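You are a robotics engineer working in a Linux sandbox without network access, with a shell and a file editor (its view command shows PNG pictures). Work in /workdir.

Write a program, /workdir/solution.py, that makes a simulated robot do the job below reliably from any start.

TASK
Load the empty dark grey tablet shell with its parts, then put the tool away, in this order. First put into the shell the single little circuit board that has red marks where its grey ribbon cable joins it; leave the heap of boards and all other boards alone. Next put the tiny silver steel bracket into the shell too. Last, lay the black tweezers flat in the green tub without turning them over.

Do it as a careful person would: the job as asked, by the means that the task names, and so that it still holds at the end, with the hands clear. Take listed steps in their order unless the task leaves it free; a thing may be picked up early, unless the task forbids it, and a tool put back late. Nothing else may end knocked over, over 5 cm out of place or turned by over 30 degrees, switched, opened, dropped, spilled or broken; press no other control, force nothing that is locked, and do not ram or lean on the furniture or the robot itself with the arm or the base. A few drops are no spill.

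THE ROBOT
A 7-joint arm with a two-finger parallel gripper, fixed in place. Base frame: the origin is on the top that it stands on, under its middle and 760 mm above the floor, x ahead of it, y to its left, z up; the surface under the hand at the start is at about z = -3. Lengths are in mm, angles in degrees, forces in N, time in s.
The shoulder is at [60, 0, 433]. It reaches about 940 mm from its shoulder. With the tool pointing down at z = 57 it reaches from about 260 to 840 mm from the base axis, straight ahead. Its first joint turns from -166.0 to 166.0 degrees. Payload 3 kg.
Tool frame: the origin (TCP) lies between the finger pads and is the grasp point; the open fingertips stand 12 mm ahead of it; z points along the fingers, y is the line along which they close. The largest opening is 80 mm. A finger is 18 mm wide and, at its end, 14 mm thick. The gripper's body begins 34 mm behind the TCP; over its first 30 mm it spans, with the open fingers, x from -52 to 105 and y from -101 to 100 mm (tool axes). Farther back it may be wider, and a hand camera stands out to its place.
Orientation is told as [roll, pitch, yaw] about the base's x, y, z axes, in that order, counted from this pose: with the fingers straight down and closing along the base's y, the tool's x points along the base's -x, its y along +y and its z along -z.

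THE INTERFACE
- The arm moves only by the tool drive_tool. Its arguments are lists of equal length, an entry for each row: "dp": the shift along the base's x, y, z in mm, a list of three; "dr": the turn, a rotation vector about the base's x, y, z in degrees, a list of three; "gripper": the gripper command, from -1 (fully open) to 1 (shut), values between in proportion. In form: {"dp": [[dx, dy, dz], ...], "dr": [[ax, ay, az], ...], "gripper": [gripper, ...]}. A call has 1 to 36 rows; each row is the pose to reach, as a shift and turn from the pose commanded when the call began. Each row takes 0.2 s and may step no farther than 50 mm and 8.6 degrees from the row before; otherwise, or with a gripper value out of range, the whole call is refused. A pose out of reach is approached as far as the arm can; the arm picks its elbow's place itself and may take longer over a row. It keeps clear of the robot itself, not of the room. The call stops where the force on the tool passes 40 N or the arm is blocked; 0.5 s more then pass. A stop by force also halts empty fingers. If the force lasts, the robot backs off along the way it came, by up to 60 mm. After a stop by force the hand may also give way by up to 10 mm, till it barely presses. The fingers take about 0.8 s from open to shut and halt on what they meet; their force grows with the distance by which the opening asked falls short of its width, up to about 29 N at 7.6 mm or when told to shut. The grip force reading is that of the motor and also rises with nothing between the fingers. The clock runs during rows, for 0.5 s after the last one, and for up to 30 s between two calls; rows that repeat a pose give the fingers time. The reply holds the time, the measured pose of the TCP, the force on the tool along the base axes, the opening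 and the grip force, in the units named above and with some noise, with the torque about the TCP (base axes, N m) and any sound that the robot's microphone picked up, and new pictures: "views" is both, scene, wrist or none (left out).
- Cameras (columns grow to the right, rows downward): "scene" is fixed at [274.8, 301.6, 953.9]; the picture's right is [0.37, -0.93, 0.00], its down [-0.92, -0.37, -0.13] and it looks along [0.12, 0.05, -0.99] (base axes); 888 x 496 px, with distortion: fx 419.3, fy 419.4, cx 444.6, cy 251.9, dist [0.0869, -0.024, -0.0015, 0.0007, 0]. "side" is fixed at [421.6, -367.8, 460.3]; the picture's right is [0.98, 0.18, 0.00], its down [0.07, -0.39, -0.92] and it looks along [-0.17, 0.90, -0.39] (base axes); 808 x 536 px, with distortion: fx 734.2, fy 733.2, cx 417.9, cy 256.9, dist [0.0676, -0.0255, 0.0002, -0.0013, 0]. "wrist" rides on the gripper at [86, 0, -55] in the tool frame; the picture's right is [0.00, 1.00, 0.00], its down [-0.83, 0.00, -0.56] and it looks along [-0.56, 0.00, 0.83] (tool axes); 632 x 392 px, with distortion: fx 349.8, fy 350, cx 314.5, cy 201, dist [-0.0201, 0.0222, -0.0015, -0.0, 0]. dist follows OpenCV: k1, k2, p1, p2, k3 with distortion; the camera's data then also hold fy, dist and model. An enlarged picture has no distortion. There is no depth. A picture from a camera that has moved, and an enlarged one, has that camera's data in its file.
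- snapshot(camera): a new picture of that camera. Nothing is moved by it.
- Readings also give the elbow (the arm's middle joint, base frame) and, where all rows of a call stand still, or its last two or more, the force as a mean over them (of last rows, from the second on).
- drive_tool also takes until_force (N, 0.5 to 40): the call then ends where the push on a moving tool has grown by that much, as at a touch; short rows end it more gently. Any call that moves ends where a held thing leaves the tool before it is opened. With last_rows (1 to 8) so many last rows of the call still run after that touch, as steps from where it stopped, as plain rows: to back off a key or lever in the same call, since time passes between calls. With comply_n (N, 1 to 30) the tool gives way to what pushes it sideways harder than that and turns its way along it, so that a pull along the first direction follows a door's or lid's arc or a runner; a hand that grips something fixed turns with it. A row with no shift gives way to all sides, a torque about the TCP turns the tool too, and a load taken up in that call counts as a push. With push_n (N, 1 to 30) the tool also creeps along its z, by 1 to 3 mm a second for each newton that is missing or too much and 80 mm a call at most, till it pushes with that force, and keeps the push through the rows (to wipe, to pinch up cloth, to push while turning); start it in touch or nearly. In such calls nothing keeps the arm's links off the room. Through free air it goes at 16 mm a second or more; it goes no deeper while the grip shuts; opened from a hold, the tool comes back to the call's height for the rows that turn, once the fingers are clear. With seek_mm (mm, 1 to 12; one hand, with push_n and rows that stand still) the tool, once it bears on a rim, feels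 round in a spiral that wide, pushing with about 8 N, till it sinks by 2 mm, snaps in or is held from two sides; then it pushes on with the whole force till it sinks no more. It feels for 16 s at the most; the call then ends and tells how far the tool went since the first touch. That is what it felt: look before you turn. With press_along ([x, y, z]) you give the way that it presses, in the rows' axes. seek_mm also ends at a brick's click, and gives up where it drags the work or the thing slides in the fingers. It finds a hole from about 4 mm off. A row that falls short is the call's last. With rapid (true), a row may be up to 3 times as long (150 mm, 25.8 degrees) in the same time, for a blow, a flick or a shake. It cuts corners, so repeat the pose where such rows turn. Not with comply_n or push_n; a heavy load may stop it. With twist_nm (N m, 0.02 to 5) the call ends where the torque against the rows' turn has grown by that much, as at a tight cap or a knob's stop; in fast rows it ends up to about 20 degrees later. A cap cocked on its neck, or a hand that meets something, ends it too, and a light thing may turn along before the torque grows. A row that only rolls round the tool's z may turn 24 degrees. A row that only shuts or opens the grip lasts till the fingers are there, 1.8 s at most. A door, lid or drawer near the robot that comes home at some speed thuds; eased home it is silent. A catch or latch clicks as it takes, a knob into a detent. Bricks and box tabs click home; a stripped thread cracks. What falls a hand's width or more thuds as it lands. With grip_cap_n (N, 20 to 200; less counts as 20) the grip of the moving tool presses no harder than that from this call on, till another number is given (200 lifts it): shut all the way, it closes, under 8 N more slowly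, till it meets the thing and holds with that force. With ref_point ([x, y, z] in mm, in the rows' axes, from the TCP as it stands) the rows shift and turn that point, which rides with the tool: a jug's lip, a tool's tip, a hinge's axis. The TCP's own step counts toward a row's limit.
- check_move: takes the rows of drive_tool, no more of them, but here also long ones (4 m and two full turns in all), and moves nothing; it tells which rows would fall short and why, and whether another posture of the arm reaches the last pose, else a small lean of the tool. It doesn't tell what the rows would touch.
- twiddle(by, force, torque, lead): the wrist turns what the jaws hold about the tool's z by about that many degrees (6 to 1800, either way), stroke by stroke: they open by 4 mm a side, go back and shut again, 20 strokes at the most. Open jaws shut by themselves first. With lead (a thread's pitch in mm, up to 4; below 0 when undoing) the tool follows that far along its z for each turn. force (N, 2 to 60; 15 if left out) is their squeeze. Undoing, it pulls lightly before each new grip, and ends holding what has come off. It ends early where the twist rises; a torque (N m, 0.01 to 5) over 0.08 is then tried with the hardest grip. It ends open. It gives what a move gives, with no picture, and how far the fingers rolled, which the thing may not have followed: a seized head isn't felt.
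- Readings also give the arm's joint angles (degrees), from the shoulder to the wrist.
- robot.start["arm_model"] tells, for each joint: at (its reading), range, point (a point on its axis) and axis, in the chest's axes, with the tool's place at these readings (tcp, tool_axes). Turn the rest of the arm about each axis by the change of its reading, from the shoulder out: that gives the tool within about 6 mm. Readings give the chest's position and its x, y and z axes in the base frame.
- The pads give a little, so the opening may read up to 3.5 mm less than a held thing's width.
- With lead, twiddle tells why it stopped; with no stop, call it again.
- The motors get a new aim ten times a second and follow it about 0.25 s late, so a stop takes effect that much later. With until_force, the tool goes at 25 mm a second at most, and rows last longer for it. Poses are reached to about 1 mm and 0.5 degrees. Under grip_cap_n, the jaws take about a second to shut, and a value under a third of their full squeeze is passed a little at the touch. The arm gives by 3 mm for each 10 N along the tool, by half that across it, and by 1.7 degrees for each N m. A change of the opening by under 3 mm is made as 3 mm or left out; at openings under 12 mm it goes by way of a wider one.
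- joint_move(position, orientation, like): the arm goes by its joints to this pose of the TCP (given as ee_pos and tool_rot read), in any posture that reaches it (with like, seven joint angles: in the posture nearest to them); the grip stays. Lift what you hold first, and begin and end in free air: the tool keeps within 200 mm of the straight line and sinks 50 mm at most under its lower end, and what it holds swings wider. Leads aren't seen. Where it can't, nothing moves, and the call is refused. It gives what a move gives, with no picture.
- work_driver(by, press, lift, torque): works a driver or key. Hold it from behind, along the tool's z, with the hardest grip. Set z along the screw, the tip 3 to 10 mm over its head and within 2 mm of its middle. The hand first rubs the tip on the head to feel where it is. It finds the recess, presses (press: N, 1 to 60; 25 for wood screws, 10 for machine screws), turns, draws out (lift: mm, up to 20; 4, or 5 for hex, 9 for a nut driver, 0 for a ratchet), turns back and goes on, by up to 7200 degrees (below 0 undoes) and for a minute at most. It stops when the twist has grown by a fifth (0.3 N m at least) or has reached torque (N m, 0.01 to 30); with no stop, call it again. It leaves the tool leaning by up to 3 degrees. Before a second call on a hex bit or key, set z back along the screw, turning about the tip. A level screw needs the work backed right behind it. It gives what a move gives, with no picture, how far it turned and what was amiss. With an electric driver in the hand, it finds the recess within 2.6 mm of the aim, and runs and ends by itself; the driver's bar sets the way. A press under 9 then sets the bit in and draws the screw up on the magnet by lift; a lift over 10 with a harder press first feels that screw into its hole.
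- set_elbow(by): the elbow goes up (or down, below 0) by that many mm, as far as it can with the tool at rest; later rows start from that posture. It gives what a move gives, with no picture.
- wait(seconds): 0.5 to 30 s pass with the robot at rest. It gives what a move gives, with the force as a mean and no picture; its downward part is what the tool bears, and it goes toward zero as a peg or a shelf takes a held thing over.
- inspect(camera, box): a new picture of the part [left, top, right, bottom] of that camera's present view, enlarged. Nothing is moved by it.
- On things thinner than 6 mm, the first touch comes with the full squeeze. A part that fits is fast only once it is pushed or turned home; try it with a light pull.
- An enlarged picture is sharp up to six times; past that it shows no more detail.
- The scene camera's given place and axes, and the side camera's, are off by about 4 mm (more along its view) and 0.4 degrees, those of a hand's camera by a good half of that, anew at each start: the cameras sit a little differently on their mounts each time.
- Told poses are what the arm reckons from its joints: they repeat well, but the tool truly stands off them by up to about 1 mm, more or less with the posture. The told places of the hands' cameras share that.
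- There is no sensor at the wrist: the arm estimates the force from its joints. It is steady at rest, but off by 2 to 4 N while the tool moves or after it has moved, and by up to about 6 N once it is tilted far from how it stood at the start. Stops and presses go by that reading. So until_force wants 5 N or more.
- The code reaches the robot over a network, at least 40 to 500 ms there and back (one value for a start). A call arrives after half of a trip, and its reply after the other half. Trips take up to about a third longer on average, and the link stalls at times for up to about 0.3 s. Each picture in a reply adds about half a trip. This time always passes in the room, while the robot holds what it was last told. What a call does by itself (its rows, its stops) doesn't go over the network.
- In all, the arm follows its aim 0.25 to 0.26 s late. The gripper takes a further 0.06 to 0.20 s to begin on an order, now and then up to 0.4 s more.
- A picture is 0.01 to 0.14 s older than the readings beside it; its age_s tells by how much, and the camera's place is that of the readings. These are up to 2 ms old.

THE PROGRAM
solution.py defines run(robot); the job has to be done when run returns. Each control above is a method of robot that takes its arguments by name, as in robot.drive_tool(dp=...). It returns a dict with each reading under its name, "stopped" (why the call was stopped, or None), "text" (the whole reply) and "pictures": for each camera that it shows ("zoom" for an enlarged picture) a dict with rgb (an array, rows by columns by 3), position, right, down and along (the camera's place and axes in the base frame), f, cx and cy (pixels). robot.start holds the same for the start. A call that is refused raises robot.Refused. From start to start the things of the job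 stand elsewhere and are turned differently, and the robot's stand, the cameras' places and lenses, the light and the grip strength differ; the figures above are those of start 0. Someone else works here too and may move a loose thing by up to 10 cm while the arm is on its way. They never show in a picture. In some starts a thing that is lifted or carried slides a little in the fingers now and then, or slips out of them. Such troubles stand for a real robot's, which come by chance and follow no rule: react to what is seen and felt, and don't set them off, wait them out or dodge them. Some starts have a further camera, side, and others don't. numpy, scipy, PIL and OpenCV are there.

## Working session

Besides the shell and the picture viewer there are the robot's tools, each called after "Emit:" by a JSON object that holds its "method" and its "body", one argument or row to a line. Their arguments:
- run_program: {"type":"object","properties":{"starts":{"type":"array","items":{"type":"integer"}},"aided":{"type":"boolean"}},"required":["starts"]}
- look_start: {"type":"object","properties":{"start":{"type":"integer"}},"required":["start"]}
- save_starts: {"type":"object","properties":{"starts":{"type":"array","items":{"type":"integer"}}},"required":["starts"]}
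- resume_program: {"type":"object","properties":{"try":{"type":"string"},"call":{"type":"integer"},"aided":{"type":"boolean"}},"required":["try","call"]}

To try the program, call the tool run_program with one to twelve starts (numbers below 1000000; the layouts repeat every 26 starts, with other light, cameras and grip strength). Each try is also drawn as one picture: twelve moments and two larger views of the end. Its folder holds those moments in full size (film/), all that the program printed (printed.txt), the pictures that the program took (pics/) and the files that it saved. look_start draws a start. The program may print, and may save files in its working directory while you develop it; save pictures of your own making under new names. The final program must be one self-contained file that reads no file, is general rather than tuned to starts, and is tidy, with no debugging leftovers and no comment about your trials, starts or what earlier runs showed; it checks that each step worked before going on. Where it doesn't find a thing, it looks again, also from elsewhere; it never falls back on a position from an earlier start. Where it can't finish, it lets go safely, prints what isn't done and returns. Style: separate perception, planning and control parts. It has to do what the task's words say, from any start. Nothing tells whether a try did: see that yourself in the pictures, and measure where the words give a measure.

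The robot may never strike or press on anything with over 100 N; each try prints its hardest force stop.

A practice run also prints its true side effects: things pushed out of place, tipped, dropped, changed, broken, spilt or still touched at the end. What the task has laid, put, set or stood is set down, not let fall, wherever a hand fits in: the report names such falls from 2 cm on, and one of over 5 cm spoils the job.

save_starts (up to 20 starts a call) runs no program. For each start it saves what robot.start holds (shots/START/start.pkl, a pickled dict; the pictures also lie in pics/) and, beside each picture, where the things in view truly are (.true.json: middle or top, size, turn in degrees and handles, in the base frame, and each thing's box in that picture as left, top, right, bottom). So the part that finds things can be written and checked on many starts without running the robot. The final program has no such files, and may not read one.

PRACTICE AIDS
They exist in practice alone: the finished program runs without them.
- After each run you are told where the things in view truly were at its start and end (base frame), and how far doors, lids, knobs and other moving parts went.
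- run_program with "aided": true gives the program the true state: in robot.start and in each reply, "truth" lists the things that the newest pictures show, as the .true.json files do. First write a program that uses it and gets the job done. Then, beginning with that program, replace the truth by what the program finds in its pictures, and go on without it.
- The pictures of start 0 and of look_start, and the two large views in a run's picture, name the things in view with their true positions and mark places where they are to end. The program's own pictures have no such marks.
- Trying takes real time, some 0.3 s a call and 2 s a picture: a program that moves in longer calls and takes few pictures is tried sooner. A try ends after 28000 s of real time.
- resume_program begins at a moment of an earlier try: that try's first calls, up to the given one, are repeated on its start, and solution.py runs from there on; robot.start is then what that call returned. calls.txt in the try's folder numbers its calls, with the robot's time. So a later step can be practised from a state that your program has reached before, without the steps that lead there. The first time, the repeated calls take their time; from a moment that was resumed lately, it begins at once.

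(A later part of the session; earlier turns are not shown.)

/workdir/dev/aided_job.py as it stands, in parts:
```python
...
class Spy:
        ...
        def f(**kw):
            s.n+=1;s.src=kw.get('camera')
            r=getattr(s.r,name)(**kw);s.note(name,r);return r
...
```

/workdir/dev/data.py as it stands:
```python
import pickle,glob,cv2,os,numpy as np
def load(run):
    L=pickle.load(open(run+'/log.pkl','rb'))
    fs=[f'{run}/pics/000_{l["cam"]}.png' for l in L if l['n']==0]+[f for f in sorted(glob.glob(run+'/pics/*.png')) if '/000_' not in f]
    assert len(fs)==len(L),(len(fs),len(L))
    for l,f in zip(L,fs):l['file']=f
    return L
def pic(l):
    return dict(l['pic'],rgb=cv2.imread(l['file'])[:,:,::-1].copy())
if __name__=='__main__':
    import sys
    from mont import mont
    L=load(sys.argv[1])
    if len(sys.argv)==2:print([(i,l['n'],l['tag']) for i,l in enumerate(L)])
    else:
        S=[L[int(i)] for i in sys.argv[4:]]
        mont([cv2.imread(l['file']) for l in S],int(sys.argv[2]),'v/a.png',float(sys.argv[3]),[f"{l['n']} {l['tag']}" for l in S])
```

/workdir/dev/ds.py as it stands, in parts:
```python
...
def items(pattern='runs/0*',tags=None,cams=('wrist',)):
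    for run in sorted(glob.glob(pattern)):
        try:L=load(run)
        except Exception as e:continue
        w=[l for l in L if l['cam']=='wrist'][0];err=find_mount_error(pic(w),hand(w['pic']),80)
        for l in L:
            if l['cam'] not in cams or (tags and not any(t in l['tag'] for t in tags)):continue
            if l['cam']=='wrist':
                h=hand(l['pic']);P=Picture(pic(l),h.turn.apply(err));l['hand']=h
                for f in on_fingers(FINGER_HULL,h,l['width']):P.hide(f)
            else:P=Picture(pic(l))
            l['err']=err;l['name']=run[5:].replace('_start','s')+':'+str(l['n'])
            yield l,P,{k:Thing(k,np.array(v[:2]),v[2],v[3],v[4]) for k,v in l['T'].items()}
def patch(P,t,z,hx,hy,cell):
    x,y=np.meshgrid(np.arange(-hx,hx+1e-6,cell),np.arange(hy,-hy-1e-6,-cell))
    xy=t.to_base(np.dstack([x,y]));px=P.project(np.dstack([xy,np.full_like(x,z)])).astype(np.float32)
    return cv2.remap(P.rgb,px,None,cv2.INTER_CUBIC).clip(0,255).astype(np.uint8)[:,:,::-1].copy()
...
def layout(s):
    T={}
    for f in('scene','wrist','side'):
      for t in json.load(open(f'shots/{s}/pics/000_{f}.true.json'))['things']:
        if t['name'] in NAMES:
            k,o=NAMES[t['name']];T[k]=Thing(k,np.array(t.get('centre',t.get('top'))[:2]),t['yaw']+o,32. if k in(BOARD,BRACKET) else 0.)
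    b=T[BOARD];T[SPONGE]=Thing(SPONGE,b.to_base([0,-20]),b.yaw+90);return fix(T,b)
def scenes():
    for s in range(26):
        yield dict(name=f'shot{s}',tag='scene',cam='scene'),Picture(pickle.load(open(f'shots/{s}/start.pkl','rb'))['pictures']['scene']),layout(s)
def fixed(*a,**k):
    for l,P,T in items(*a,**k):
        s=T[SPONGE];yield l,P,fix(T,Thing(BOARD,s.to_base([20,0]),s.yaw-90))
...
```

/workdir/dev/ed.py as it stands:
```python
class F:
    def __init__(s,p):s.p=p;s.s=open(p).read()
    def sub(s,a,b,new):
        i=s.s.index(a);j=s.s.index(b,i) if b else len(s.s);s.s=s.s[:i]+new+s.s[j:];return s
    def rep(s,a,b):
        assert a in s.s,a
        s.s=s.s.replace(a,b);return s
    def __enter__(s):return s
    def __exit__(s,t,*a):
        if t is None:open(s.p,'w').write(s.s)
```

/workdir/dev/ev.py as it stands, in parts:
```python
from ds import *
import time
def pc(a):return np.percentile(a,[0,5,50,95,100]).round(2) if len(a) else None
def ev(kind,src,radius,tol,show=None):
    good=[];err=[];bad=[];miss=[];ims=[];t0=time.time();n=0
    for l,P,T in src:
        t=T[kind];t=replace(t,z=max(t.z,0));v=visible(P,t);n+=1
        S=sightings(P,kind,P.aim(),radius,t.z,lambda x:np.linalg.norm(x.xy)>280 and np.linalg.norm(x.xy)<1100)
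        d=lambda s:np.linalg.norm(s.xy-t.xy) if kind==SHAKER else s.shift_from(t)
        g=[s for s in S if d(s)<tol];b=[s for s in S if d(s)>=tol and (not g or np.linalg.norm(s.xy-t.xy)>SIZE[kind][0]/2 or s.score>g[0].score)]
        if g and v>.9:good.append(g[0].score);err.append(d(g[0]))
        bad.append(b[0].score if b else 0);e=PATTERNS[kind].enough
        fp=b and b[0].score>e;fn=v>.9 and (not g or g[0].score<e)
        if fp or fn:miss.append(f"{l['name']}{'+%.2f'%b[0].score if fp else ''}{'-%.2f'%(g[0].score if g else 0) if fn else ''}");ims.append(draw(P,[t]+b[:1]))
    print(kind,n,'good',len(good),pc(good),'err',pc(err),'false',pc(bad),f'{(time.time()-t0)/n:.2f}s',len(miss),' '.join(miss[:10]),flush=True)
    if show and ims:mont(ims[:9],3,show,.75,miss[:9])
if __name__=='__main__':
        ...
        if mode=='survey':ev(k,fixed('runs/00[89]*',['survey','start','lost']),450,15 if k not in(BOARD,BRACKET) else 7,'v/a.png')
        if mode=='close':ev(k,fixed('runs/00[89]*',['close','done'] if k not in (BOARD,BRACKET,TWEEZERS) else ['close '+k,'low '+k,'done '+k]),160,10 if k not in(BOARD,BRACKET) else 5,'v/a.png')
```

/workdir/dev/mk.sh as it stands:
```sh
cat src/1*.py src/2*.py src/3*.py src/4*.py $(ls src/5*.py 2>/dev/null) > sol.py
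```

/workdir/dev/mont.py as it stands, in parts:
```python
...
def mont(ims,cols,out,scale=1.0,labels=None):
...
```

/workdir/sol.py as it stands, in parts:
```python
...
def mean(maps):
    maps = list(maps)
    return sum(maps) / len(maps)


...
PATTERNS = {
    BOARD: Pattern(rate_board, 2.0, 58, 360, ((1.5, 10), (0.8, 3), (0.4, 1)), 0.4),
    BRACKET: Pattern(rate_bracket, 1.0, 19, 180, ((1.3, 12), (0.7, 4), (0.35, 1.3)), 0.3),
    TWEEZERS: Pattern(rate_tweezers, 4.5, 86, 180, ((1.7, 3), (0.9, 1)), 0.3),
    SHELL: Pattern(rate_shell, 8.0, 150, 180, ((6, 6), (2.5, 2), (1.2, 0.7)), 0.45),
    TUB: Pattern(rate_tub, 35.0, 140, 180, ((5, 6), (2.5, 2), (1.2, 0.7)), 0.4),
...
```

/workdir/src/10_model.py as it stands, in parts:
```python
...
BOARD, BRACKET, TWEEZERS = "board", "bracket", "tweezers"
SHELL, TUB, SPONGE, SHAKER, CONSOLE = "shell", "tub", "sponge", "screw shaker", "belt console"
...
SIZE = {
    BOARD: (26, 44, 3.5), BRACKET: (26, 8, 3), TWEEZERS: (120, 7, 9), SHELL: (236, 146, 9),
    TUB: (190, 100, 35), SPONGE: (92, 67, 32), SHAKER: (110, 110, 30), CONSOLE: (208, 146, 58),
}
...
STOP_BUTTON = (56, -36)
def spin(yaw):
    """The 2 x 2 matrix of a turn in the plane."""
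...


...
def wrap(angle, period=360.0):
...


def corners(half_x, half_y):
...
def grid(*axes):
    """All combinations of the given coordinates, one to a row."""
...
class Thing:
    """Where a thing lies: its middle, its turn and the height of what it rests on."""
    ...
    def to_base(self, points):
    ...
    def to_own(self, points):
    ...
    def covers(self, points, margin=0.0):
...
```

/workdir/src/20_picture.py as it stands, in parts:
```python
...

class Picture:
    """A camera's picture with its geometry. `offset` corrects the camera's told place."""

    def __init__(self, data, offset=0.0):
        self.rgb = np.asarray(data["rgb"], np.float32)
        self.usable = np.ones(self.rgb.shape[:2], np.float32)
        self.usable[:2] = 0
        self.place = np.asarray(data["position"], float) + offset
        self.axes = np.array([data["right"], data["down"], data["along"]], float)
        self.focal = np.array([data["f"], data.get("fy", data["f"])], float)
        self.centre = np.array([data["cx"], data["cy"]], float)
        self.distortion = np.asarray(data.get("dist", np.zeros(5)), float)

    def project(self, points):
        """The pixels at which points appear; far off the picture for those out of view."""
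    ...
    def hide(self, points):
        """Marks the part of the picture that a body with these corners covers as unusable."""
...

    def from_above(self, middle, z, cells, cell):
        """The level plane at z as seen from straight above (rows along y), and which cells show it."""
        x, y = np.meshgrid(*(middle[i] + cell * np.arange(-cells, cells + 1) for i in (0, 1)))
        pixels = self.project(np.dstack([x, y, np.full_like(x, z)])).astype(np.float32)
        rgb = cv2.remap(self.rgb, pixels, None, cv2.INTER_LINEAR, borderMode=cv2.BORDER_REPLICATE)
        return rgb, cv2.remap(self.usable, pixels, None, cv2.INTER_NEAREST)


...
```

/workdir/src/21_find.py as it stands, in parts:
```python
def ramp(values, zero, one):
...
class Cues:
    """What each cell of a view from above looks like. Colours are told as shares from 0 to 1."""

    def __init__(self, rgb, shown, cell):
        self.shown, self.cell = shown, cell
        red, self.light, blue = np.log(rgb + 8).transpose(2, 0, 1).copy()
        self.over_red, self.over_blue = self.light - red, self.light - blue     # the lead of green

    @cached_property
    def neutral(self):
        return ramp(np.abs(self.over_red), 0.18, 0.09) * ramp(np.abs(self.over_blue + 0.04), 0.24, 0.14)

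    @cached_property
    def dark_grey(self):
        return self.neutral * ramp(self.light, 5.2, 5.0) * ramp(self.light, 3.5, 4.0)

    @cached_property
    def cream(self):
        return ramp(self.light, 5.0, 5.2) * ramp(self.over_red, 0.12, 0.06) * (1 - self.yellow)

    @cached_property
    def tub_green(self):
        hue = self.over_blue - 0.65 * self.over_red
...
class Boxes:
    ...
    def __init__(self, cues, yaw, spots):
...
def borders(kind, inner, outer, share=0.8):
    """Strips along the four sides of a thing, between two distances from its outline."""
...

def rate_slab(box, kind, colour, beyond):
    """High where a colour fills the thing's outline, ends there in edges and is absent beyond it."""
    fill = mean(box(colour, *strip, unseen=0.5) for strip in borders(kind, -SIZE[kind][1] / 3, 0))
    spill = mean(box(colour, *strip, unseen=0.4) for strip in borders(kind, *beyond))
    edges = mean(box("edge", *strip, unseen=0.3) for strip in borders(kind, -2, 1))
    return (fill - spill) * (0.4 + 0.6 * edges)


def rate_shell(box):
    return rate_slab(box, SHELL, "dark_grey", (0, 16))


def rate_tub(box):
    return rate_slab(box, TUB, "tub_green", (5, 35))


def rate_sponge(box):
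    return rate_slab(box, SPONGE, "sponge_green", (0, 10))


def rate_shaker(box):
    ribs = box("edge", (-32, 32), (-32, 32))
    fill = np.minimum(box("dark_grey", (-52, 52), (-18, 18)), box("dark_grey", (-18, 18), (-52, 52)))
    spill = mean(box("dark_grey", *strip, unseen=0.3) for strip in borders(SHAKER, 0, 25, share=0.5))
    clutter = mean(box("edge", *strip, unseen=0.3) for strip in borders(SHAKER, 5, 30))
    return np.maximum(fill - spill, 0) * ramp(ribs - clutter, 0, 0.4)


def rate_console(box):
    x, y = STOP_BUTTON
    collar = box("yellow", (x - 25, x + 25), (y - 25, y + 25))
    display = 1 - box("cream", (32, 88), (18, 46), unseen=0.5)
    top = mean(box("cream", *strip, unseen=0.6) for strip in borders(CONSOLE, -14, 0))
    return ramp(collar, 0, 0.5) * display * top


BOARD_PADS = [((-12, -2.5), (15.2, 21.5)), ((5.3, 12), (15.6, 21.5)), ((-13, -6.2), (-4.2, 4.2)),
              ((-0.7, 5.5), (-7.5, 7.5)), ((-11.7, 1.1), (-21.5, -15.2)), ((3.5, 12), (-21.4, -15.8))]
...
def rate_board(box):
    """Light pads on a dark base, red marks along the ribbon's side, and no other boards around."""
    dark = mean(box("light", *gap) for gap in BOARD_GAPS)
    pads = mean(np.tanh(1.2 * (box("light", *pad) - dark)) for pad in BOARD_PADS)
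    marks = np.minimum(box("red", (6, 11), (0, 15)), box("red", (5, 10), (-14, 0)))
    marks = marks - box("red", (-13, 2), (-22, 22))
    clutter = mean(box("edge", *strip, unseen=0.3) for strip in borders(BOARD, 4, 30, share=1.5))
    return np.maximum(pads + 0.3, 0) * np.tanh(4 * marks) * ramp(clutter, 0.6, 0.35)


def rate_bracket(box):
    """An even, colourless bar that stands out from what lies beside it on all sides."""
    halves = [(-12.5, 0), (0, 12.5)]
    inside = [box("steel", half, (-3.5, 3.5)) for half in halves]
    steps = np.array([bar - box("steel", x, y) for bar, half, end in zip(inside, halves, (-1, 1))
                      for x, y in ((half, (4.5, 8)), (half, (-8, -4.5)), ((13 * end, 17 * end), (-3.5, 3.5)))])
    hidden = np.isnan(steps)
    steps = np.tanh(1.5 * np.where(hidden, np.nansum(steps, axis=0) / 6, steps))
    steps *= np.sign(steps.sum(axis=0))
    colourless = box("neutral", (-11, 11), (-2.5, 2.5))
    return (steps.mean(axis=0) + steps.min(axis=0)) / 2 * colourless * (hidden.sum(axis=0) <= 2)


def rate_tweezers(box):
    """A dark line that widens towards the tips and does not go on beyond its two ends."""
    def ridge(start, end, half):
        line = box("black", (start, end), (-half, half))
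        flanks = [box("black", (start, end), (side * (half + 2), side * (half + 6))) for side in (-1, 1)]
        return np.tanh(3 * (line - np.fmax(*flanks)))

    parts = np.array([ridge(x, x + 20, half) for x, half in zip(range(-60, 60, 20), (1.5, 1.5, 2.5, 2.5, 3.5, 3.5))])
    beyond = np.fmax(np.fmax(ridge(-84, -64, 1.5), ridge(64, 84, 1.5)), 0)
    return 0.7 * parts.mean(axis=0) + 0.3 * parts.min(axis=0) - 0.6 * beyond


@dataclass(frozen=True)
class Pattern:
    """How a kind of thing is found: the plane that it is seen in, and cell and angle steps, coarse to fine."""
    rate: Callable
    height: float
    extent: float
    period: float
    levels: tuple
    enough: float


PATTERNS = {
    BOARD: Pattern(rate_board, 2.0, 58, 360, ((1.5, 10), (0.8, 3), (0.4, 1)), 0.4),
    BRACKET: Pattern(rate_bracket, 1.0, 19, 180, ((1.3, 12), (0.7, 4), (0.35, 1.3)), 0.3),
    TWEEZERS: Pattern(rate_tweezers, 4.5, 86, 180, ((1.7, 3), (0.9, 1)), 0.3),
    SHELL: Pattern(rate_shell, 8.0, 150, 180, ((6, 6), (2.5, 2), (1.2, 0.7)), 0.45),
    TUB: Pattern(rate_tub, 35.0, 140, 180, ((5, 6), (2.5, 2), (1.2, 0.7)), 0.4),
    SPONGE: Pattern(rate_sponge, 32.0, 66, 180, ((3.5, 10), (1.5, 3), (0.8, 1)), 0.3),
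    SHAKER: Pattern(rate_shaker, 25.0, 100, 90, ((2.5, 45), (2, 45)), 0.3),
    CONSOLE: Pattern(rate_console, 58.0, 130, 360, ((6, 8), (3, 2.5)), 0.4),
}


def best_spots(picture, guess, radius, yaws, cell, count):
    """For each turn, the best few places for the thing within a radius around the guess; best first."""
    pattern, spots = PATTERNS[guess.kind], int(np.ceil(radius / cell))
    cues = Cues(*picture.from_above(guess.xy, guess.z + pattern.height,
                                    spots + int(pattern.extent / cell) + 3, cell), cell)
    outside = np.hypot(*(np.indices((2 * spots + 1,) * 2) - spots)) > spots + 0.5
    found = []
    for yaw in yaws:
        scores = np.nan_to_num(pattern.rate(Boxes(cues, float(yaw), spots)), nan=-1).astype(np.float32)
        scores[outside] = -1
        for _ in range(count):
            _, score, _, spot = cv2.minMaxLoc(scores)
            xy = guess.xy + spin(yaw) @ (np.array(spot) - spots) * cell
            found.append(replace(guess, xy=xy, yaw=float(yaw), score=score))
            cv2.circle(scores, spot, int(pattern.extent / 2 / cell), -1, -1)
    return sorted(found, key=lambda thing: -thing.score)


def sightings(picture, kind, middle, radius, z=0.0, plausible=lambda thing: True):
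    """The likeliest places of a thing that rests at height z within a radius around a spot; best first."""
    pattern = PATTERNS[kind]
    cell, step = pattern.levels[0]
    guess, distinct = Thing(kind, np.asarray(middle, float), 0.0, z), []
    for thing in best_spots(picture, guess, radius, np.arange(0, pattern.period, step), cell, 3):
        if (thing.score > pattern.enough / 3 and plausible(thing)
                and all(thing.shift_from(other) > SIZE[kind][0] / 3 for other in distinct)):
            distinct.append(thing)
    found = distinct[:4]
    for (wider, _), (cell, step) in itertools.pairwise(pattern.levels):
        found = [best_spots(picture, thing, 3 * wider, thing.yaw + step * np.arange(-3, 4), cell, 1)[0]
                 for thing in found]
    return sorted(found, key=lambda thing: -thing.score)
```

View /workdir/v/a.png

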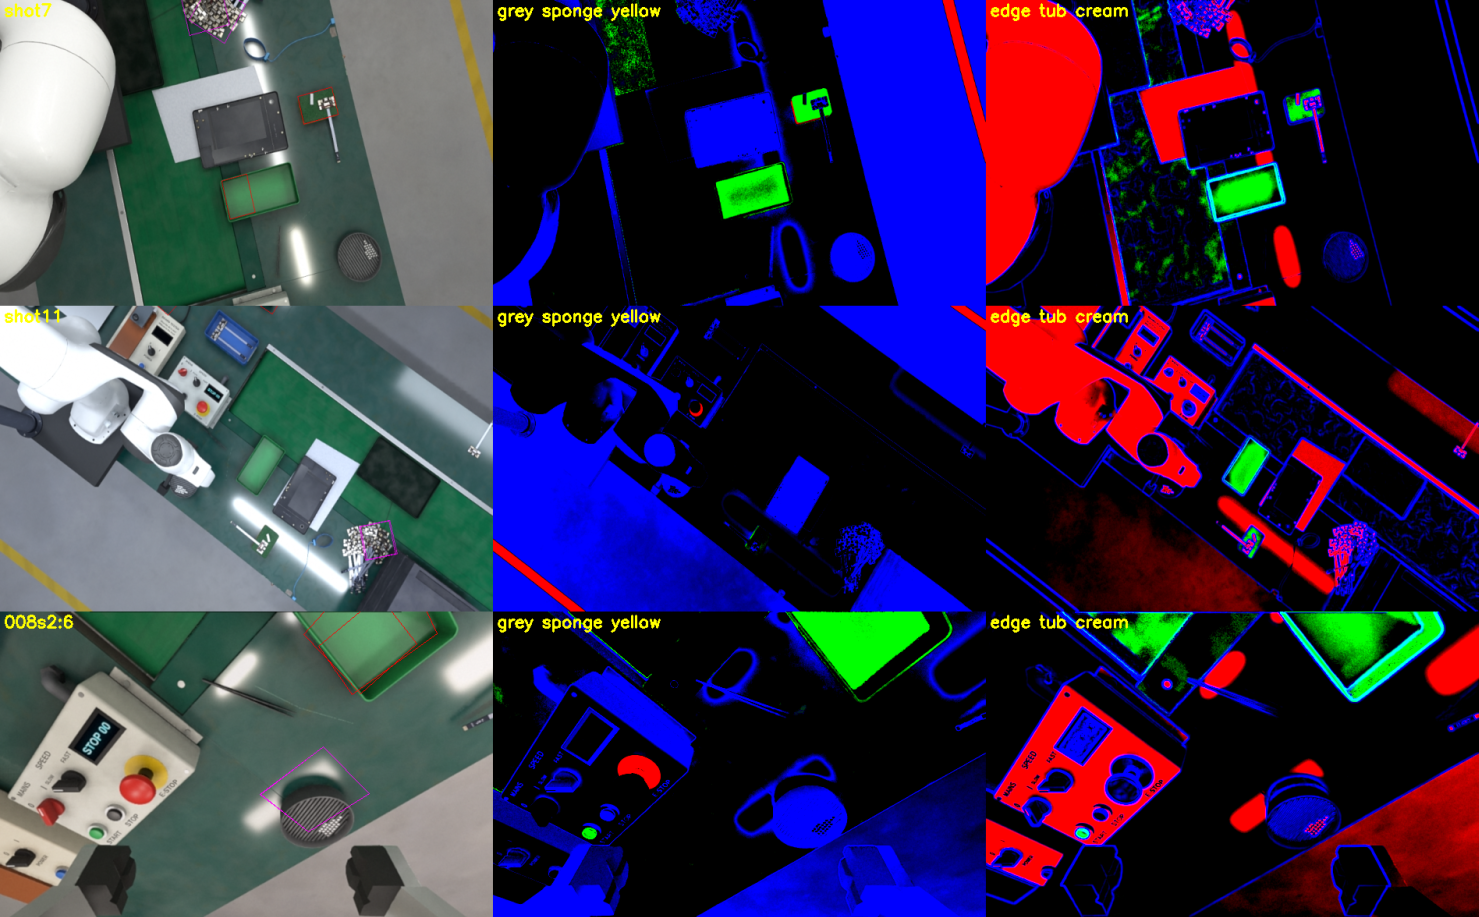

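```bash
cd /workdir && python3 - <<'E'
import sys;sys.path.insert(0,'dev')
from ed import F
with F('src/20_picture.py') as f:
    f.rep('''class Picture:''','''def without_cast(rgb):
    """The picture with its colours balanced so that its nearly grey parts are grey."""
    rgb = np.asarray(rgb, np.float32)
    pixels = rgb[::3, ::3].reshape(-1, 3)
    pixels = pixels[(pixels.min(axis=1) > 90) & (pixels.max(axis=1) < 240)]
    tints, cast = np.log(pixels / pixels[:, 1:2]), np.zeros(3, np.float32)
    for tolerance in (0.16, 0.1, 0.07):
        grey = tints[np.abs(tints - cast).max(axis=1) < tolerance]
        if len(grey) > 100:
            cast = np.median(grey, axis=0)
    return rgb * np.exp(-cast)


class Picture:''')
    f.rep('self.rgb = np.asarray(data["rgb"], np.float32)','self.rgb = without_cast(data["rgb"])')
E
sh dev/mk.sh; cat > dev/t3.py <<'E'
from ds import *
S={};C={}
for l,P,T in itertools.chain(scenes(),fixed('runs/00[89]*',['survey','close','done'])):
    s=T[SPONGE];b=Thing(BOARD,s.to_base([20,0]),s.yaw-90)
    if 'file' in l:C.setdefault(l['name'].split(':')[0],[]).append(np.log(pic(l)['rgb'].mean((0,1))/P.rgb.mean((0,1),dtype=float))[[0,2]])
    R={'tub':(T[TUB].to_base(grid(range(-60,61,10),range(-20,21,10))),2),'shell':(T[SHELL].to_base(grid(range(-90,91,10),range(-50,51,10))),3),
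       'sponge':(b.to_base(grid([-25,-20,20,25],range(-55,15,5))),32),'mat':(b.to_base(grid(range(170,290,10),range(-100,40,10))),0),'belt':(b.to_base(grid(range(100,300,20),range(-420,-350,10))),-3)}
    for k,(xy,z) in R.items():
        uv=P.project(np.c_[xy,np.full(len(xy),z)]).round().astype(int);h,w=P.rgb.shape[:2]
        ok=(uv[:,0]>=0)&(uv[:,0]<w)&(uv[:,1]>=0)&(uv[:,1]<(290 if l['cam']=='wrist' else h))
        if ok.mean()<.7:continue
        c=np.median(P.rgb[uv[ok,1],uv[ok,0]],0)+8.;a,bb=np.log(c[1]/c[0]),np.log(c[1]/c[2])
        if a>.1 or k=='shell':S.setdefault(k,[]).append([np.log(c[1]),a,bb,bb/a if k!='shell' else 0])
for k in sorted(S):
    a=np.array(S[k]);print(k,len(a),' | '.join(str(np.percentile(a[:,i],[0,5,50,95,100]).round(2)) for i in range(4)))
print(np.array([np.std(v,0) for v in C.values()]).mean(0),np.array([np.abs(v-np.median(v,0)).max(0) for v in C.values()]).max(0),np.array([np.mean(v,0) for v in C.values()]).std(0))
E
python3 dev/t3.py
```

```text
belt 32 [4.43 4.5  4.71 4.82 4.9 ] | [0.58 0.89 1.03 1.11 1.16] | [0.37 0.38 0.41 0.43 0.44] | [0.37 0.37 0.39 0.46 0.63]
mat 40 [4.43 4.45 4.74 4.94 4.99] | [0.13 0.17 0.28 0.34 0.36] | [0.01 0.04 0.06 0.08 0.09] | [0.06 0.15 0.2  0.28 0.53]
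shell 70 [4.11 4.34 4.55 4.78 4.95] | [-0.02 -0.01  0.    0.03  0.05] | [-0.1  -0.09 -0.04 -0.01  0.  ] | [0. 0. 0. 0. 0.]
sponge 64 [4.41 4.47 4.68 4.89 5.  ] | [0.34 0.38 0.44 0.48 0.49] | [0.15 0.3  0.34 0.38 0.4 ] | [0.38 0.72 0.78 0.84 0.87]
tub 53 [4.88 4.9  5.12 5.24 5.31] | [0.53 0.57 0.63 0.75 0.79] | [0.33 0.35 0.42 0.46 0.49] | [0.59 0.59 0.64 0.71 0.74]
[0.01341327 0.02130067] [0.03371101 0.05114612] [0.02610263 0.03501636]
```

```bash
cd /workdir && python3 - <<'E'
import sys;sys.path.insert(0,'dev')
from ed import F
with F('src/21_find.py') as f:
    f.sub("    @cached_property\n    def tub_green","    @cached_property\n    def yellow",'''    @cached_property
    def leaf_green(self):
        """The green of the tub and the sponge, as against the bluish green of the mat and the belt."""
        hue = ramp(self.over_blue - self.over_red / 2, -0.03, 0.04) * ramp(self.over_red, 0.1, 0.2)
        return hue * ramp(self.over_blue, 0.14, 0.22) * ramp(self.light, 3.6, 4.0)

''')
    f.sub("def rate_slab","BOARD_PADS",'''def rate_slab(box, kind, colour, beyond):
    """High where a colour fills the thing's outline, ends there in edges and is absent beyond it."""
    fill = mean(box(colour, *strip, unseen=0.5) for strip in borders(kind, -SIZE[kind][1] / 3, 0))
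    spills = np.array([box(colour, *strip, unseen=0.4) for strip in borders(kind, *beyond)])
    edges = mean(box("edge", *strip, unseen=0.2) for strip in borders(kind, -2, 1))
    return (fill - 0.6 * spills.mean(axis=0) - 0.4 * spills.max(axis=0)) * (0.4 + 0.6 * edges)


def rate_shell(box):
    return rate_slab(box, SHELL, "dark_grey", (0, 16))


def rate_tub(box):
    return rate_slab(box, TUB, "leaf_green", (15, 45))


def rate_sponge(box):
    return rate_slab(box, SPONGE, "leaf_green", (0, 14))


def rate_shaker(box):
    fill = np.minimum(box("neutral", (-52, 52), (-18, 18)), box("neutral", (-18, 18), (-52, 52)))
    light = box("light", (-38, 38), (-38, 38))
    spill = mean(box("neutral", *strip, unseen=0.3) * ramp(box("light", *strip, unseen=0) - light, 0.5, 0.2)
                 for strip in borders(SHAKER, 0, 30, share=0.5))
    return (fill - spill) * ramp(light, 4.9, 4.7) * ramp(box("edge", (-32, 32), (-32, 32)), 0, 0.2)


def rate_console(box):
    x, y = STOP_BUTTON
    collar, button = (box(colour, (x - r, x + r), (y - r, y + r)) for colour, r in (("yellow", 25), ("red", 50)))
    display = 1 - box("cream", (32, 88), (18, 46), unseen=0.5)
    top = mean(box("cream", *strip, unseen=0.6) for strip in borders(CONSOLE, -14, 0))
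    return np.tanh(4 * collar) * ramp(button, 0.01, 0.05) * display * top


''')
    f.rep("return ramp(self.light, 5.0, 5.2) * ramp(self.over_red, 0.12, 0.06)","return ramp(self.light, 4.9, 5.15) * ramp(self.over_red, 0.12, 0.06)")
    f.rep("((2.5, 45), (2, 45)), 0.3)","((2.5, 45), (2, 45)), 0.6)")
with F('dev/ev.py') as f:
    f.rep("import time","import time\ncv2.setNumThreads(1)")
E
sh dev/mk.sh; export OMP_NUM_THREADS=1 OPENBLAS_NUM_THREADS=1; (python3 dev/ev.py scene SHELL TUB SPONGE SHAKER CONSOLE > v/1.txt 2>&1 &  python3 dev/ev.py survey SHELL TUB SPONGE SHAKER CONSOLE BOARD > v/2.txt 2>&1; wait); cat v/1.txt v/2.txt;  (python3 dev/ev.py close SPONGE BOARD BRACKET TWEEZERS > v/1.txt 2>&1 &  python3 dev/ev.py survey TWEEZERS > v/2.txt 2>&1; wait); cat v/1.txt v/2.txt
```

```text
shell 26 good 25 [0.42 0.49 0.75 0.88 0.91] err [ 3.75  4.09  7.38 14.32 15.73] false [0.16 0.17 0.24 0.3  0.33] 0.30s 2 shot16-0.00 shot17-0.42
tub 26 good 26 [0.7  0.71 0.86 0.94 0.97] err [ 0.44  1.75  7.25 14.75 19.9 ] false [0. 0. 0. 0. 0.] 0.38s 0 
sponge 26 good 26 [0.45 0.45 0.51 0.57 0.58] err [ 2.36  3.2   7.36 14.05 16.14] false [0.   0.   0.27 0.3  0.31] 0.70s 2 shot9+0.30 shot18+0.31
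screw shaker 26 good 6 [0.79 0.79 0.93 0.97 0.97] err [ 3.46  3.59  6.96 18.29 19.29] false [0.   0.   0.82 0.96 0.99] 0.48s 24 shot0+0.81 shot1+0.75 shot2+0.86 shot3+0.84-0.00 shot4+0.89 shot5+0.84-0.00 shot6+0.90 shot7+0.91-0.00 shot8+0.69 shot9+0.78
belt console 26 good 13 [0.64 0.65 0.78 0.86 0.89] err [ 5.    6.19 10.1  13.77 13.95] false [0.   0.   0.   0.38 0.68] 0.38s 5 shot10-0.00 shot12-0.00 shot19-0.00 shot20+0.68-0.00 shot23-0.00
shell 45 good 17 [0.58 0.69 0.79 0.84 0.84] err [0.79 2.56 5.67 8.04 8.93] false [0.   0.   0.2  0.34 0.38] 0.26s 0 
tub 45 good 13 [0.48 0.54 0.76 0.89 0.91] err [1.96 1.98 3.15 6.8  9.68] false [0.   0.   0.17 0.45 0.55] 0.32s 6 009s39:4+0.55 009s39:20+0.42 009s42:6+0.46 009s50:4+0.47 009s51:0+0.42 009s51:6+0.42
sponge 45 good 19 [0.4  0.41 0.47 0.56 0.57] err [ 1.51  2.05  4.54  9.13 10.34] false [0.   0.   0.19 0.45 0.58] 0.44s 9 008s2:6+0.47 008s8:4+0.34 008s8:6+0.51 009s43:4+0.38 009s46:4+0.36 009s49:4+0.41 009s50:0+0.37 009s50:62+0.35 009s51:40+0.58-0.00
screw shaker 45 good 12 [0.63 0.7  0.83 0.97 0.98] err [ 1.57  1.7   4.65  9.58 12.06] false [0.   0.   0.67 0.85 0.91] 0.26s 33 008s2:0+0.61 008s2:4+0.65 008s8:0+0.60 009s32:4+0.69 009s32:6+0.80 009s32:20+0.66 009s35:0+0.63 009s35:4+0.69 009s39:0+0.66 009s39:4+0.67
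belt console 45 good 3 [0.75 0.75 0.79 0.83 0.83] err [5.39 5.56 7.08 8.75 8.93] false [0.   0.   0.   0.57 0.76] 0.19s 6 009s32:0+0.57 009s35:0+0.64 009s39:6+0.76 009s43:0+0.40 009s50:0+0.56 009s51:0+0.48
board 45 good 29 [0.4  0.7  0.89 1.06 1.1 ] err [0.32 0.93 2.34 3.9  4.2 ] false [0.   0.   0.51 0.81 0.81] 4.40s 34 008s2:0+0.49 008s2:6+0.78 008s2:18+0.53 008s8:6+0.51 009s32:0+0.81 009s32:4+0.50 009s32:6+0.44 009s32:20+0.63 009s35:0+0.60 009s35:4+0.47
sponge 76 good 24 [0.45 0.49 0.55 0.67 0.72] err [0.87 1.81 3.46 8.6  9.4 ] false [0.   0.   0.19 0.39 0.53] 0.26s 15 008s2:39+0.39 008s2:41+0.33 008s2:61+0.35 008s2:63+0.34 008s8:27+0.32 008s8:48+0.31-0.00 009s32:65+0.39 009s35:27+0.32 009s35:48+0.32 009s39:63+0.36
board 42 good 42 [0.77 0.95 1.09 1.13 1.15] err [0.04 0.35 1.26 2.66 3.03] false [0.   0.43 0.65 0.7  0.72] 1.37s 41 008s2:8+0.68 008s2:10+0.63 008s2:20+0.55 008s2:22+0.67 008s2:39+0.65 008s8:8+0.63 008s8:10+0.71 008s8:27+0.60 009s32:8+0.67 009s32:10+0.72
bracket 40 good 33 [0.65 0.74 0.9  0.96 0.97] err [0.17 0.49 1.4  2.79 2.95] false [0.   0.44 0.68 0.78 0.8 ] 0.38s 39 008s2:41+0.72-0.00 008s2:43+0.79 008s2:61+0.73-0.00 008s8:29+0.54 008s8:31+0.60 008s8:48+0.72 009s32:46+0.71 009s32:48+0.69 009s32:65+0.68 009s35:29+0.55
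tweezers 35 good 29 [0.3  0.51 0.8  0.95 0.95] err [1.01 1.36 4.23 8.44 9.45] false [0.   0.17 0.62 0.93 0.98] 0.61s 27 008s2:63+0.57 008s2:65+0.45 008s2:83+0.98 008s8:50+0.49 008s8:70+0.89 009s32:67+0.94 009s32:87+0.93 009s35:50+0.35 009s35:52+0.35 009s35:70+0.89
tweezers 45 good 28 [0.6  0.7  0.88 0.98 0.99] err [ 2.19  2.63  6.35 11.77 12.25] false [0.43 0.58 0.91 0.97 0.98] 3.85s 45 008s2:0+0.92 008s2:4+0.90 008s2:6+0.90 008s2:18+0.43 008s8:0+0.92 008s8:4+0.91 008s8:6+0.72 009s32:0+0.78 009s32:4+0.97 009s32:6+0.97
```

```bash
cd /workdir && python3 - <<'E'
import sys;sys.path.insert(0,'dev')
from ed import F
with F('dev/ev.py') as f:
    f.rep("ims=[];t0","ims=[];FP=[];t0")
    f.rep("        if fp or fn:","""        hx,hy,c={BOARD:(50,40,.7),BRACKET:(35,22,.5),TWEEZERS:(100,30,.8),SHAKER:(100,80,1.4),SPONGE:(80,60,1.1)}.get(kind,(160,120,1.3))
        if fp:FP.append((b[0].score,patch(P,b[0],b[0].z+PATTERNS[kind].height,hx,hy,c),'%.2f'%b[0].score))
        if fn:FP.append((9,patch(P,t,t.z+PATTERNS[kind].height,hx,hy,c),'miss %.2f'%(g[0].score if g else 0)))
        if fp or fn:""")
    f.rep("    if show and ims:mont(ims[:9],3,show,.75,miss[:9])","""    FP=sorted(FP,key=lambda x:-x[0])
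    if FP:n=1520//FP[0][1].shape[1];FP=FP[:n*(5 if kind==TWEEZERS else 2)];mont([f[1] for f in FP],n,f'v/fp_{mode}_{kind[-5:]}.png',1,[f[2] for f in FP])""")
    f.rep("t=replace(t,z=max(t.z,0))","t=replace(t,z=max(t.z,0))\n        if kind==TWEEZERS and 'done' in l['tag']:pass\n        v=0")
E
cat > dev/fp.sh <<'E'
sh dev/mk.sh; export OMP_NUM_THREADS=1 OPENBLAS_NUM_THREADS=1; rm -f v/fp_*
(python3 dev/ev.py $1 > v/1.txt 2>&1 &  python3 dev/ev.py $2 > v/2.txt 2>&1; wait); cat v/1.txt v/2.txt | cut -c1-260
python3 - <<'P'
import cv2,glob,numpy as np
I=[cv2.imread(f) for f in sorted(glob.glob('v/fp_*'))]
if I:w=max(i.shape[1] for i in I);cv2.imwrite('v/a.png',np.vstack([np.pad(i,((0,4),(0,w-i.shape[1]),(0,0))) for i in I]))
P
E
bash dev/fp.sh "close BOARD BRACKET TWEEZERS SHAKER" "survey TWEEZERS" >/dev/null
```

```text
(no output)
```

View /workdir/v/a.png

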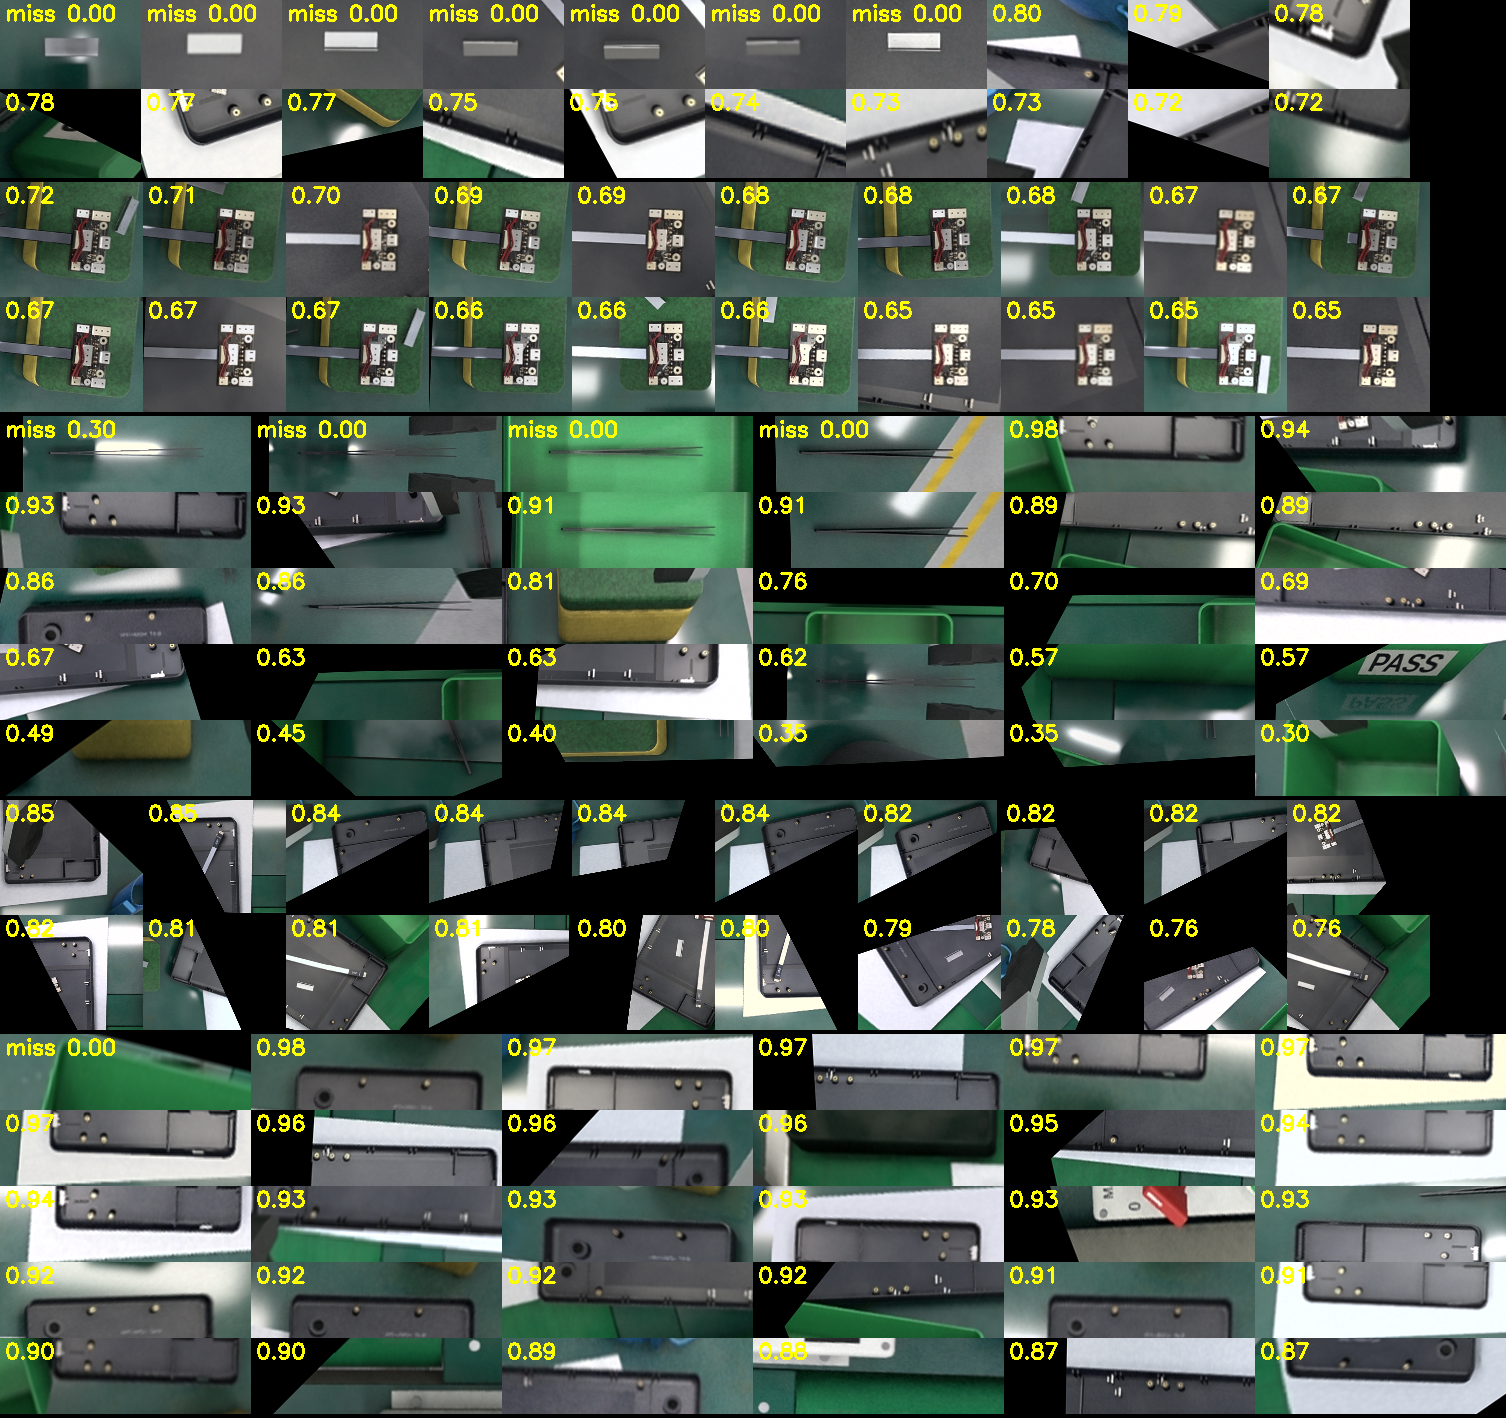

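```bash
cd /workdir && python3 - <<'E'
import sys;sys.path.insert(0,'dev')
from ed import F
with F('src/20_picture.py') as f:
    f.sub("def without_cast","class Picture",'''def colour_cast(rgb):
    """The tint, as a factor for each colour, of the nearly grey parts of a picture."""
    pixels = np.asarray(rgb, np.float32)[::2, ::2].reshape(-1, 3)
    pixels = pixels[(pixels.min(axis=1) > 90) & (pixels.max(axis=1) < 240)]
    tints, cast = pixels / pixels[:, 1:2], np.ones(3, np.float32)
    for tolerance in (0.16, 0.1, 0.07):
        grey = tints[np.abs(tints - cast).max(axis=1) < tolerance]
        if len(grey) > 100:
            cast = np.median(grey, axis=0)
    return cast


''')
    f.rep("def __init__(self, data, offset=0.0):","def __init__(self, data, cast=1.0, offset=0.0):")
    f.rep('self.rgb = without_cast(data["rgb"])','rgb = np.asarray(data["rgb"], np.float32)\n        self.rgb = np.where(rgb > 248, rgb, np.minimum(rgb / cast, 255))')
with F('dev/ds.py') as f:
    f.rep("        for l in L:\n","        cw=colour_cast(pic(w)['rgb']);cs=colour_cast(pic(L[0])['rgb'])\n        for l in L:\n")
    f.rep("Picture(pic(l),h.turn.apply(err))","Picture(pic(l),cw,h.turn.apply(err))")
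    f.rep("else:P=Picture(pic(l))","else:P=Picture(pic(l),cs)")
    f.rep("        yield dict(name=f'shot{s}',tag='scene',cam='scene'),Picture(pickle.load(open(f'shots/{s}/start.pkl','rb'))['pictures']['scene']),layout(s)",
          "        d=pickle.load(open(f'shots/{s}/start.pkl','rb'))['pictures']['scene'];yield dict(name=f'shot{s}',tag='scene',cam='scene'),Picture(d,colour_cast(d['rgb'])),layout(s)")
with F('src/21_find.py') as f:
    f.rep('''    @cached_property
    def steel''','''    @cached_property
    def open_ground(self):
        """Green or light: what the tweezers can be seen against."""
        return np.maximum(ramp(self.over_red, 0.06, 0.14) * ramp(self.light, 3.7, 4.0), ramp(self.light, 4.7, 4.9))

    @cached_property
    def steel''')
    f.rep('''    pads = mean(np.tanh(1.2 * (box("light", *pad) - dark)) for pad in BOARD_PADS)''',
          '''    pads = np.tanh([1.2 * (box("light", *pad) - dark) for pad in BOARD_PADS])
    pads = (pads.mean(axis=0) + pads.min(axis=0)) / 2''')
    f.rep('''    steps *= np.sign(steps.sum(axis=0))
''','''    on_white = mean(box("cream", *strip) for strip in borders(BRACKET, 3, 12)) > 0.9
    steps *= np.where(on_white, -2, 1)
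''')
    f.sub("def rate_tweezers","@dataclass(frozen=True)\nclass Pattern",'''def rate_tweezers(box):
    """A dark line on open ground that does not go on beyond its two ends."""
    def ridge(start):
        line, *flanks = (box("black", (start, start + 20), y) for y in ((-2.5, 2.5), (4.5, 9.5), (-9.5, -4.5)))
        return np.tanh(4 * (line - np.fmax(*flanks)))

    parts = np.array([ridge(start) for start in range(-60, 60, 20)])
    beyond = np.fmax(np.fmax(ridge(-86), ridge(66)), 0)
    ground = np.fmin(box("open_ground", (-60, 60), (5, 15)), box("open_ground", (-60, 60), (-15, -5)))
    return (0.8 * parts.mean(axis=0) + 0.2 * parts.min(axis=0) - 0.6 * beyond) * ramp(ground, 0.3, 0.8)


def fit_tweezers(picture, thing, cell=0.5, play=16):
    """Matches the silhouette of the two legs, which tells the tips from the tail and tweezers from a seam."""
    own = np.dstack(np.meshgrid(np.arange(-180, 181), np.arange(-45, 46))) * cell
    plane = thing.z + SIZE[TWEEZERS][2] / 2
    cues = Cues(*picture.sample(thing.to_base(own), plane), cell)
    dark = np.tanh(2 * (cues.black - ndimage.median_filter(cues.black, (51, 1), mode="nearest"))) * cues.shown

    x = np.array([-60, -38, -10, 10, 60, 60, 10, -10, -38, -60], float)
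    rise = np.interp(x, [-60, -10, 10, 60], [2.3, 4.4, 4.4, 0.6]) * np.repeat([1, -1], 5)
    spread = np.interp(x, [-38, 60], [0.5, 3.0])
    fits = []
    for turn in grid([0, 180], np.arange(-2, 2.1, 0.5)).sum(axis=1):
        drawing = np.zeros(np.multiply(dark.shape, 3), np.uint8)
        for side in (-1, 1):
            leg = np.column_stack([x, side * spread]) @ spin(turn).T
            leg += (leg - thing.to_own(picture.place[:2])) * (rise / (picture.place[2] - plane))[:, None]
            pixels = [np.round((leg - own[0, 0]) / cell * 3 + 1).astype(np.int32)]
            cv2.fillPoly(drawing, pixels, 1)
            cv2.polylines(drawing, pixels, True, 1, 5)
        model = cv2.GaussianBlur(drawing.astype(np.float32), (0, 0), 3)[1::3, 1::3][play:-play, play:-play]
        _, score, _, spot = cv2.minMaxLoc(cv2.matchTemplate(dark, model, cv2.TM_CCOEFF_NORMED))
        fits.append(replace(thing, xy=thing.to_base((np.array(spot) - play) * cell), yaw=thing.yaw + turn,
                            score=score * ramp(thing.score, -0.5, 0.5)))
    return max(fits, key=lambda fit: fit.score)


''')
    f.rep("((1.7, 3), (0.9, 1)), 0.3)","((1.7, 3), (0.9, 1)), 0.65)")
    f.rep("thing.score > pattern.enough / 3","thing.score > 0.08")
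    f.rep('''                 for thing in found]
    return sorted(found, key=lambda thing: -thing.score)
''','''                 for thing in found]
    if kind == TWEEZERS:
        found = [fit_tweezers(picture, thing) for thing in found]
    return sorted(found, key=lambda thing: -thing.score)
''')
    f.sub("    cues = Cues(*picture.from_above","    outside =",'''    cells = spots + int(pattern.extent / cell) + 3
    around = np.dstack(np.meshgrid(*[np.arange(-cells, cells + 1)] * 2)) * cell
    cues = Cues(*picture.sample(guess.xy + around, guess.z + pattern.height), cell)
''')
with F('src/20_picture.py') as f:
    f.sub("    def from_above","        rgb = cv2.remap",'''    def sample(self, places, z):
        """The colours seen at a grid of places on a level plane, and which of them the picture shows."""
        pixels = self.project(np.insert(places, 2, z, axis=2)).astype(np.float32)
''')
with F('dev/ev.py') as f:
    f.rep("lambda x:np.linalg.norm(x.xy)>280 and np.linalg.norm(x.xy)<1100)","lambda x:280<np.linalg.norm(x.xy)<1100 and not(kind in(SHAKER,SPONGE) and (T[SHELL].covers(x.xy,25) or T[TUB].covers(x.xy,25))))")
    f.rep("        S=sightings","""        if kind==BRACKET:
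            bb=T[BOARD];P.hide(np.c_[bb.to_base(corners(14,23)),[bb.z+2]*4]);P.hide(np.c_[bb.to_base(grid([13,80,148],[-6,6])),np.maximum(bb.z+np.repeat([2,-4,-18],2),4)])
        S=sightings""")
    f.rep("        bad.append","        if kind==TWEEZERS and g and abs(wrap(g[0].yaw-t.yaw))>90:miss.append('FLIP'+l['name'])\n        bad.append")
    f.rep("['close '+k,'low '+k,'done '+k]","['close '+k,'done '+k]+['low '+k]*(k!=TWEEZERS)")
    f.rep("(5 if kind==TWEEZERS else 2)","(3 if kind==TWEEZERS else 1 if kind!=BRACKET else 2)")
E
bash dev/fp.sh "close BOARD BRACKET TWEEZERS SHAKER SPONGE" "survey TWEEZERS"
```

```text
board 42 good 42 [0.85 0.93 1.04 1.1  1.12] err [0.32 0.45 1.34 2.69 3.04] false [0.   0.   0.47 0.54 0.57] 1.64s 29 008s2:8+0.50 008s2:10+0.47 008s2:20+0.44 008s2:22+0.50 008s2:39+0.42 008s8:8+0.49 008s8:10+0.51 009s32:8+0.53 009s32:10+0.54 009s32:22+0.41
Traceback (most recent call last):
  File "/workdir/dev/ev.py", line 33, in <module>
    if mode=='close':ev(k,fixed('runs/00[89]*',['close','done'] if k not in (BOARD,BRACKET,TWEEZERS) else ['close '+k,'done '+k]+['low '+k]*(k!=TWEEZERS)),160,10 if k not in(BOARD,BRACKET) else 5,'v/a.png')
                     ~~^^^^^^^^^^^^^^^^^^^^^^^^^^^^^^^^^^^^^^^^^^^^^^^^^^^^^^^^^^^^^^^^^^^^^^^^^^^^^^^^^^^^^^^^^^^^^^^^^^^^^^^^^^^^^^^^^^^^^^^^^^^^^^^^^^^^^^^^^^^^^^^^^^^^^^^^^^^^^^^^^^^^^^^^^^^^^^^^^^^^^^^
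  File "/workdir/dev/ev.py", line 13, in ev
    S=sightings(P,kind,P.aim(),radius,t.z,lambda x:280<np.linalg.norm(x.xy)<1100 and not(kind in(SHAKER,SPONGE) and (T[SHELL].covers(x.xy,25) or T[TUB].covers(x.xy,25))))
  File "/workdir/sol.py", line 445, in sightings
    for thing in best_spots(picture, guess, radius, np.arange(0, pattern.period, step), cell, 3):
                 ~~~~~~~~~~^^^^^^^^^^^^^^^^^^^^^^^^^^^^^^^^^^^^^^^^^^^^^^^^^^^^^^^^^^^^^^^^^^^^^
  File "/workdir/sol.py", line 430, in best_spots
    scores = np.nan_to_num(pattern.rate(Boxes(cues, float(yaw), spots)), nan=-1).astype(np.float32)
                           ~~~~~~~~~~~~^^^^^^^^^^^^^^^^^^^^^^^^^^^^^^^^
  File "/workdir/sol.py", line 354, in rate_bracket
    on_white = mean(box("cream", *strip) for strip in borders(BRACKET, 3, 12)) > 0.9
               ~~~~^^^^^^^^^^^^^^^^^^^^^^^^^^^^^^^^^^^^^^^^^^^^^^^^^^^^^^^^^^^
  File "/workdir/sol.py", line 290, in mean
    return sum(maps) / len(maps)
           ~~~^^^^^^
ValueError: operands could not be broadcast together with shapes (249,249) (249,0) 
tweezers 45 good 28 [0.73 0.77 0.9  0.95 0.95] err [1.22 1.63 3.88 8.15 9.36] false [0.41 0.51 0.68 0.78 0.81] 3.99s 34 008s2:0+0.76 008s2:4+0.73 008s2:6+0.72 008s8:0+0.72 008s8:4+0.73 008s8:6+0.68 009s32:0+0.65 009s32:4+0.69 009s35:0+0.76 009s35:4+0.66
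```

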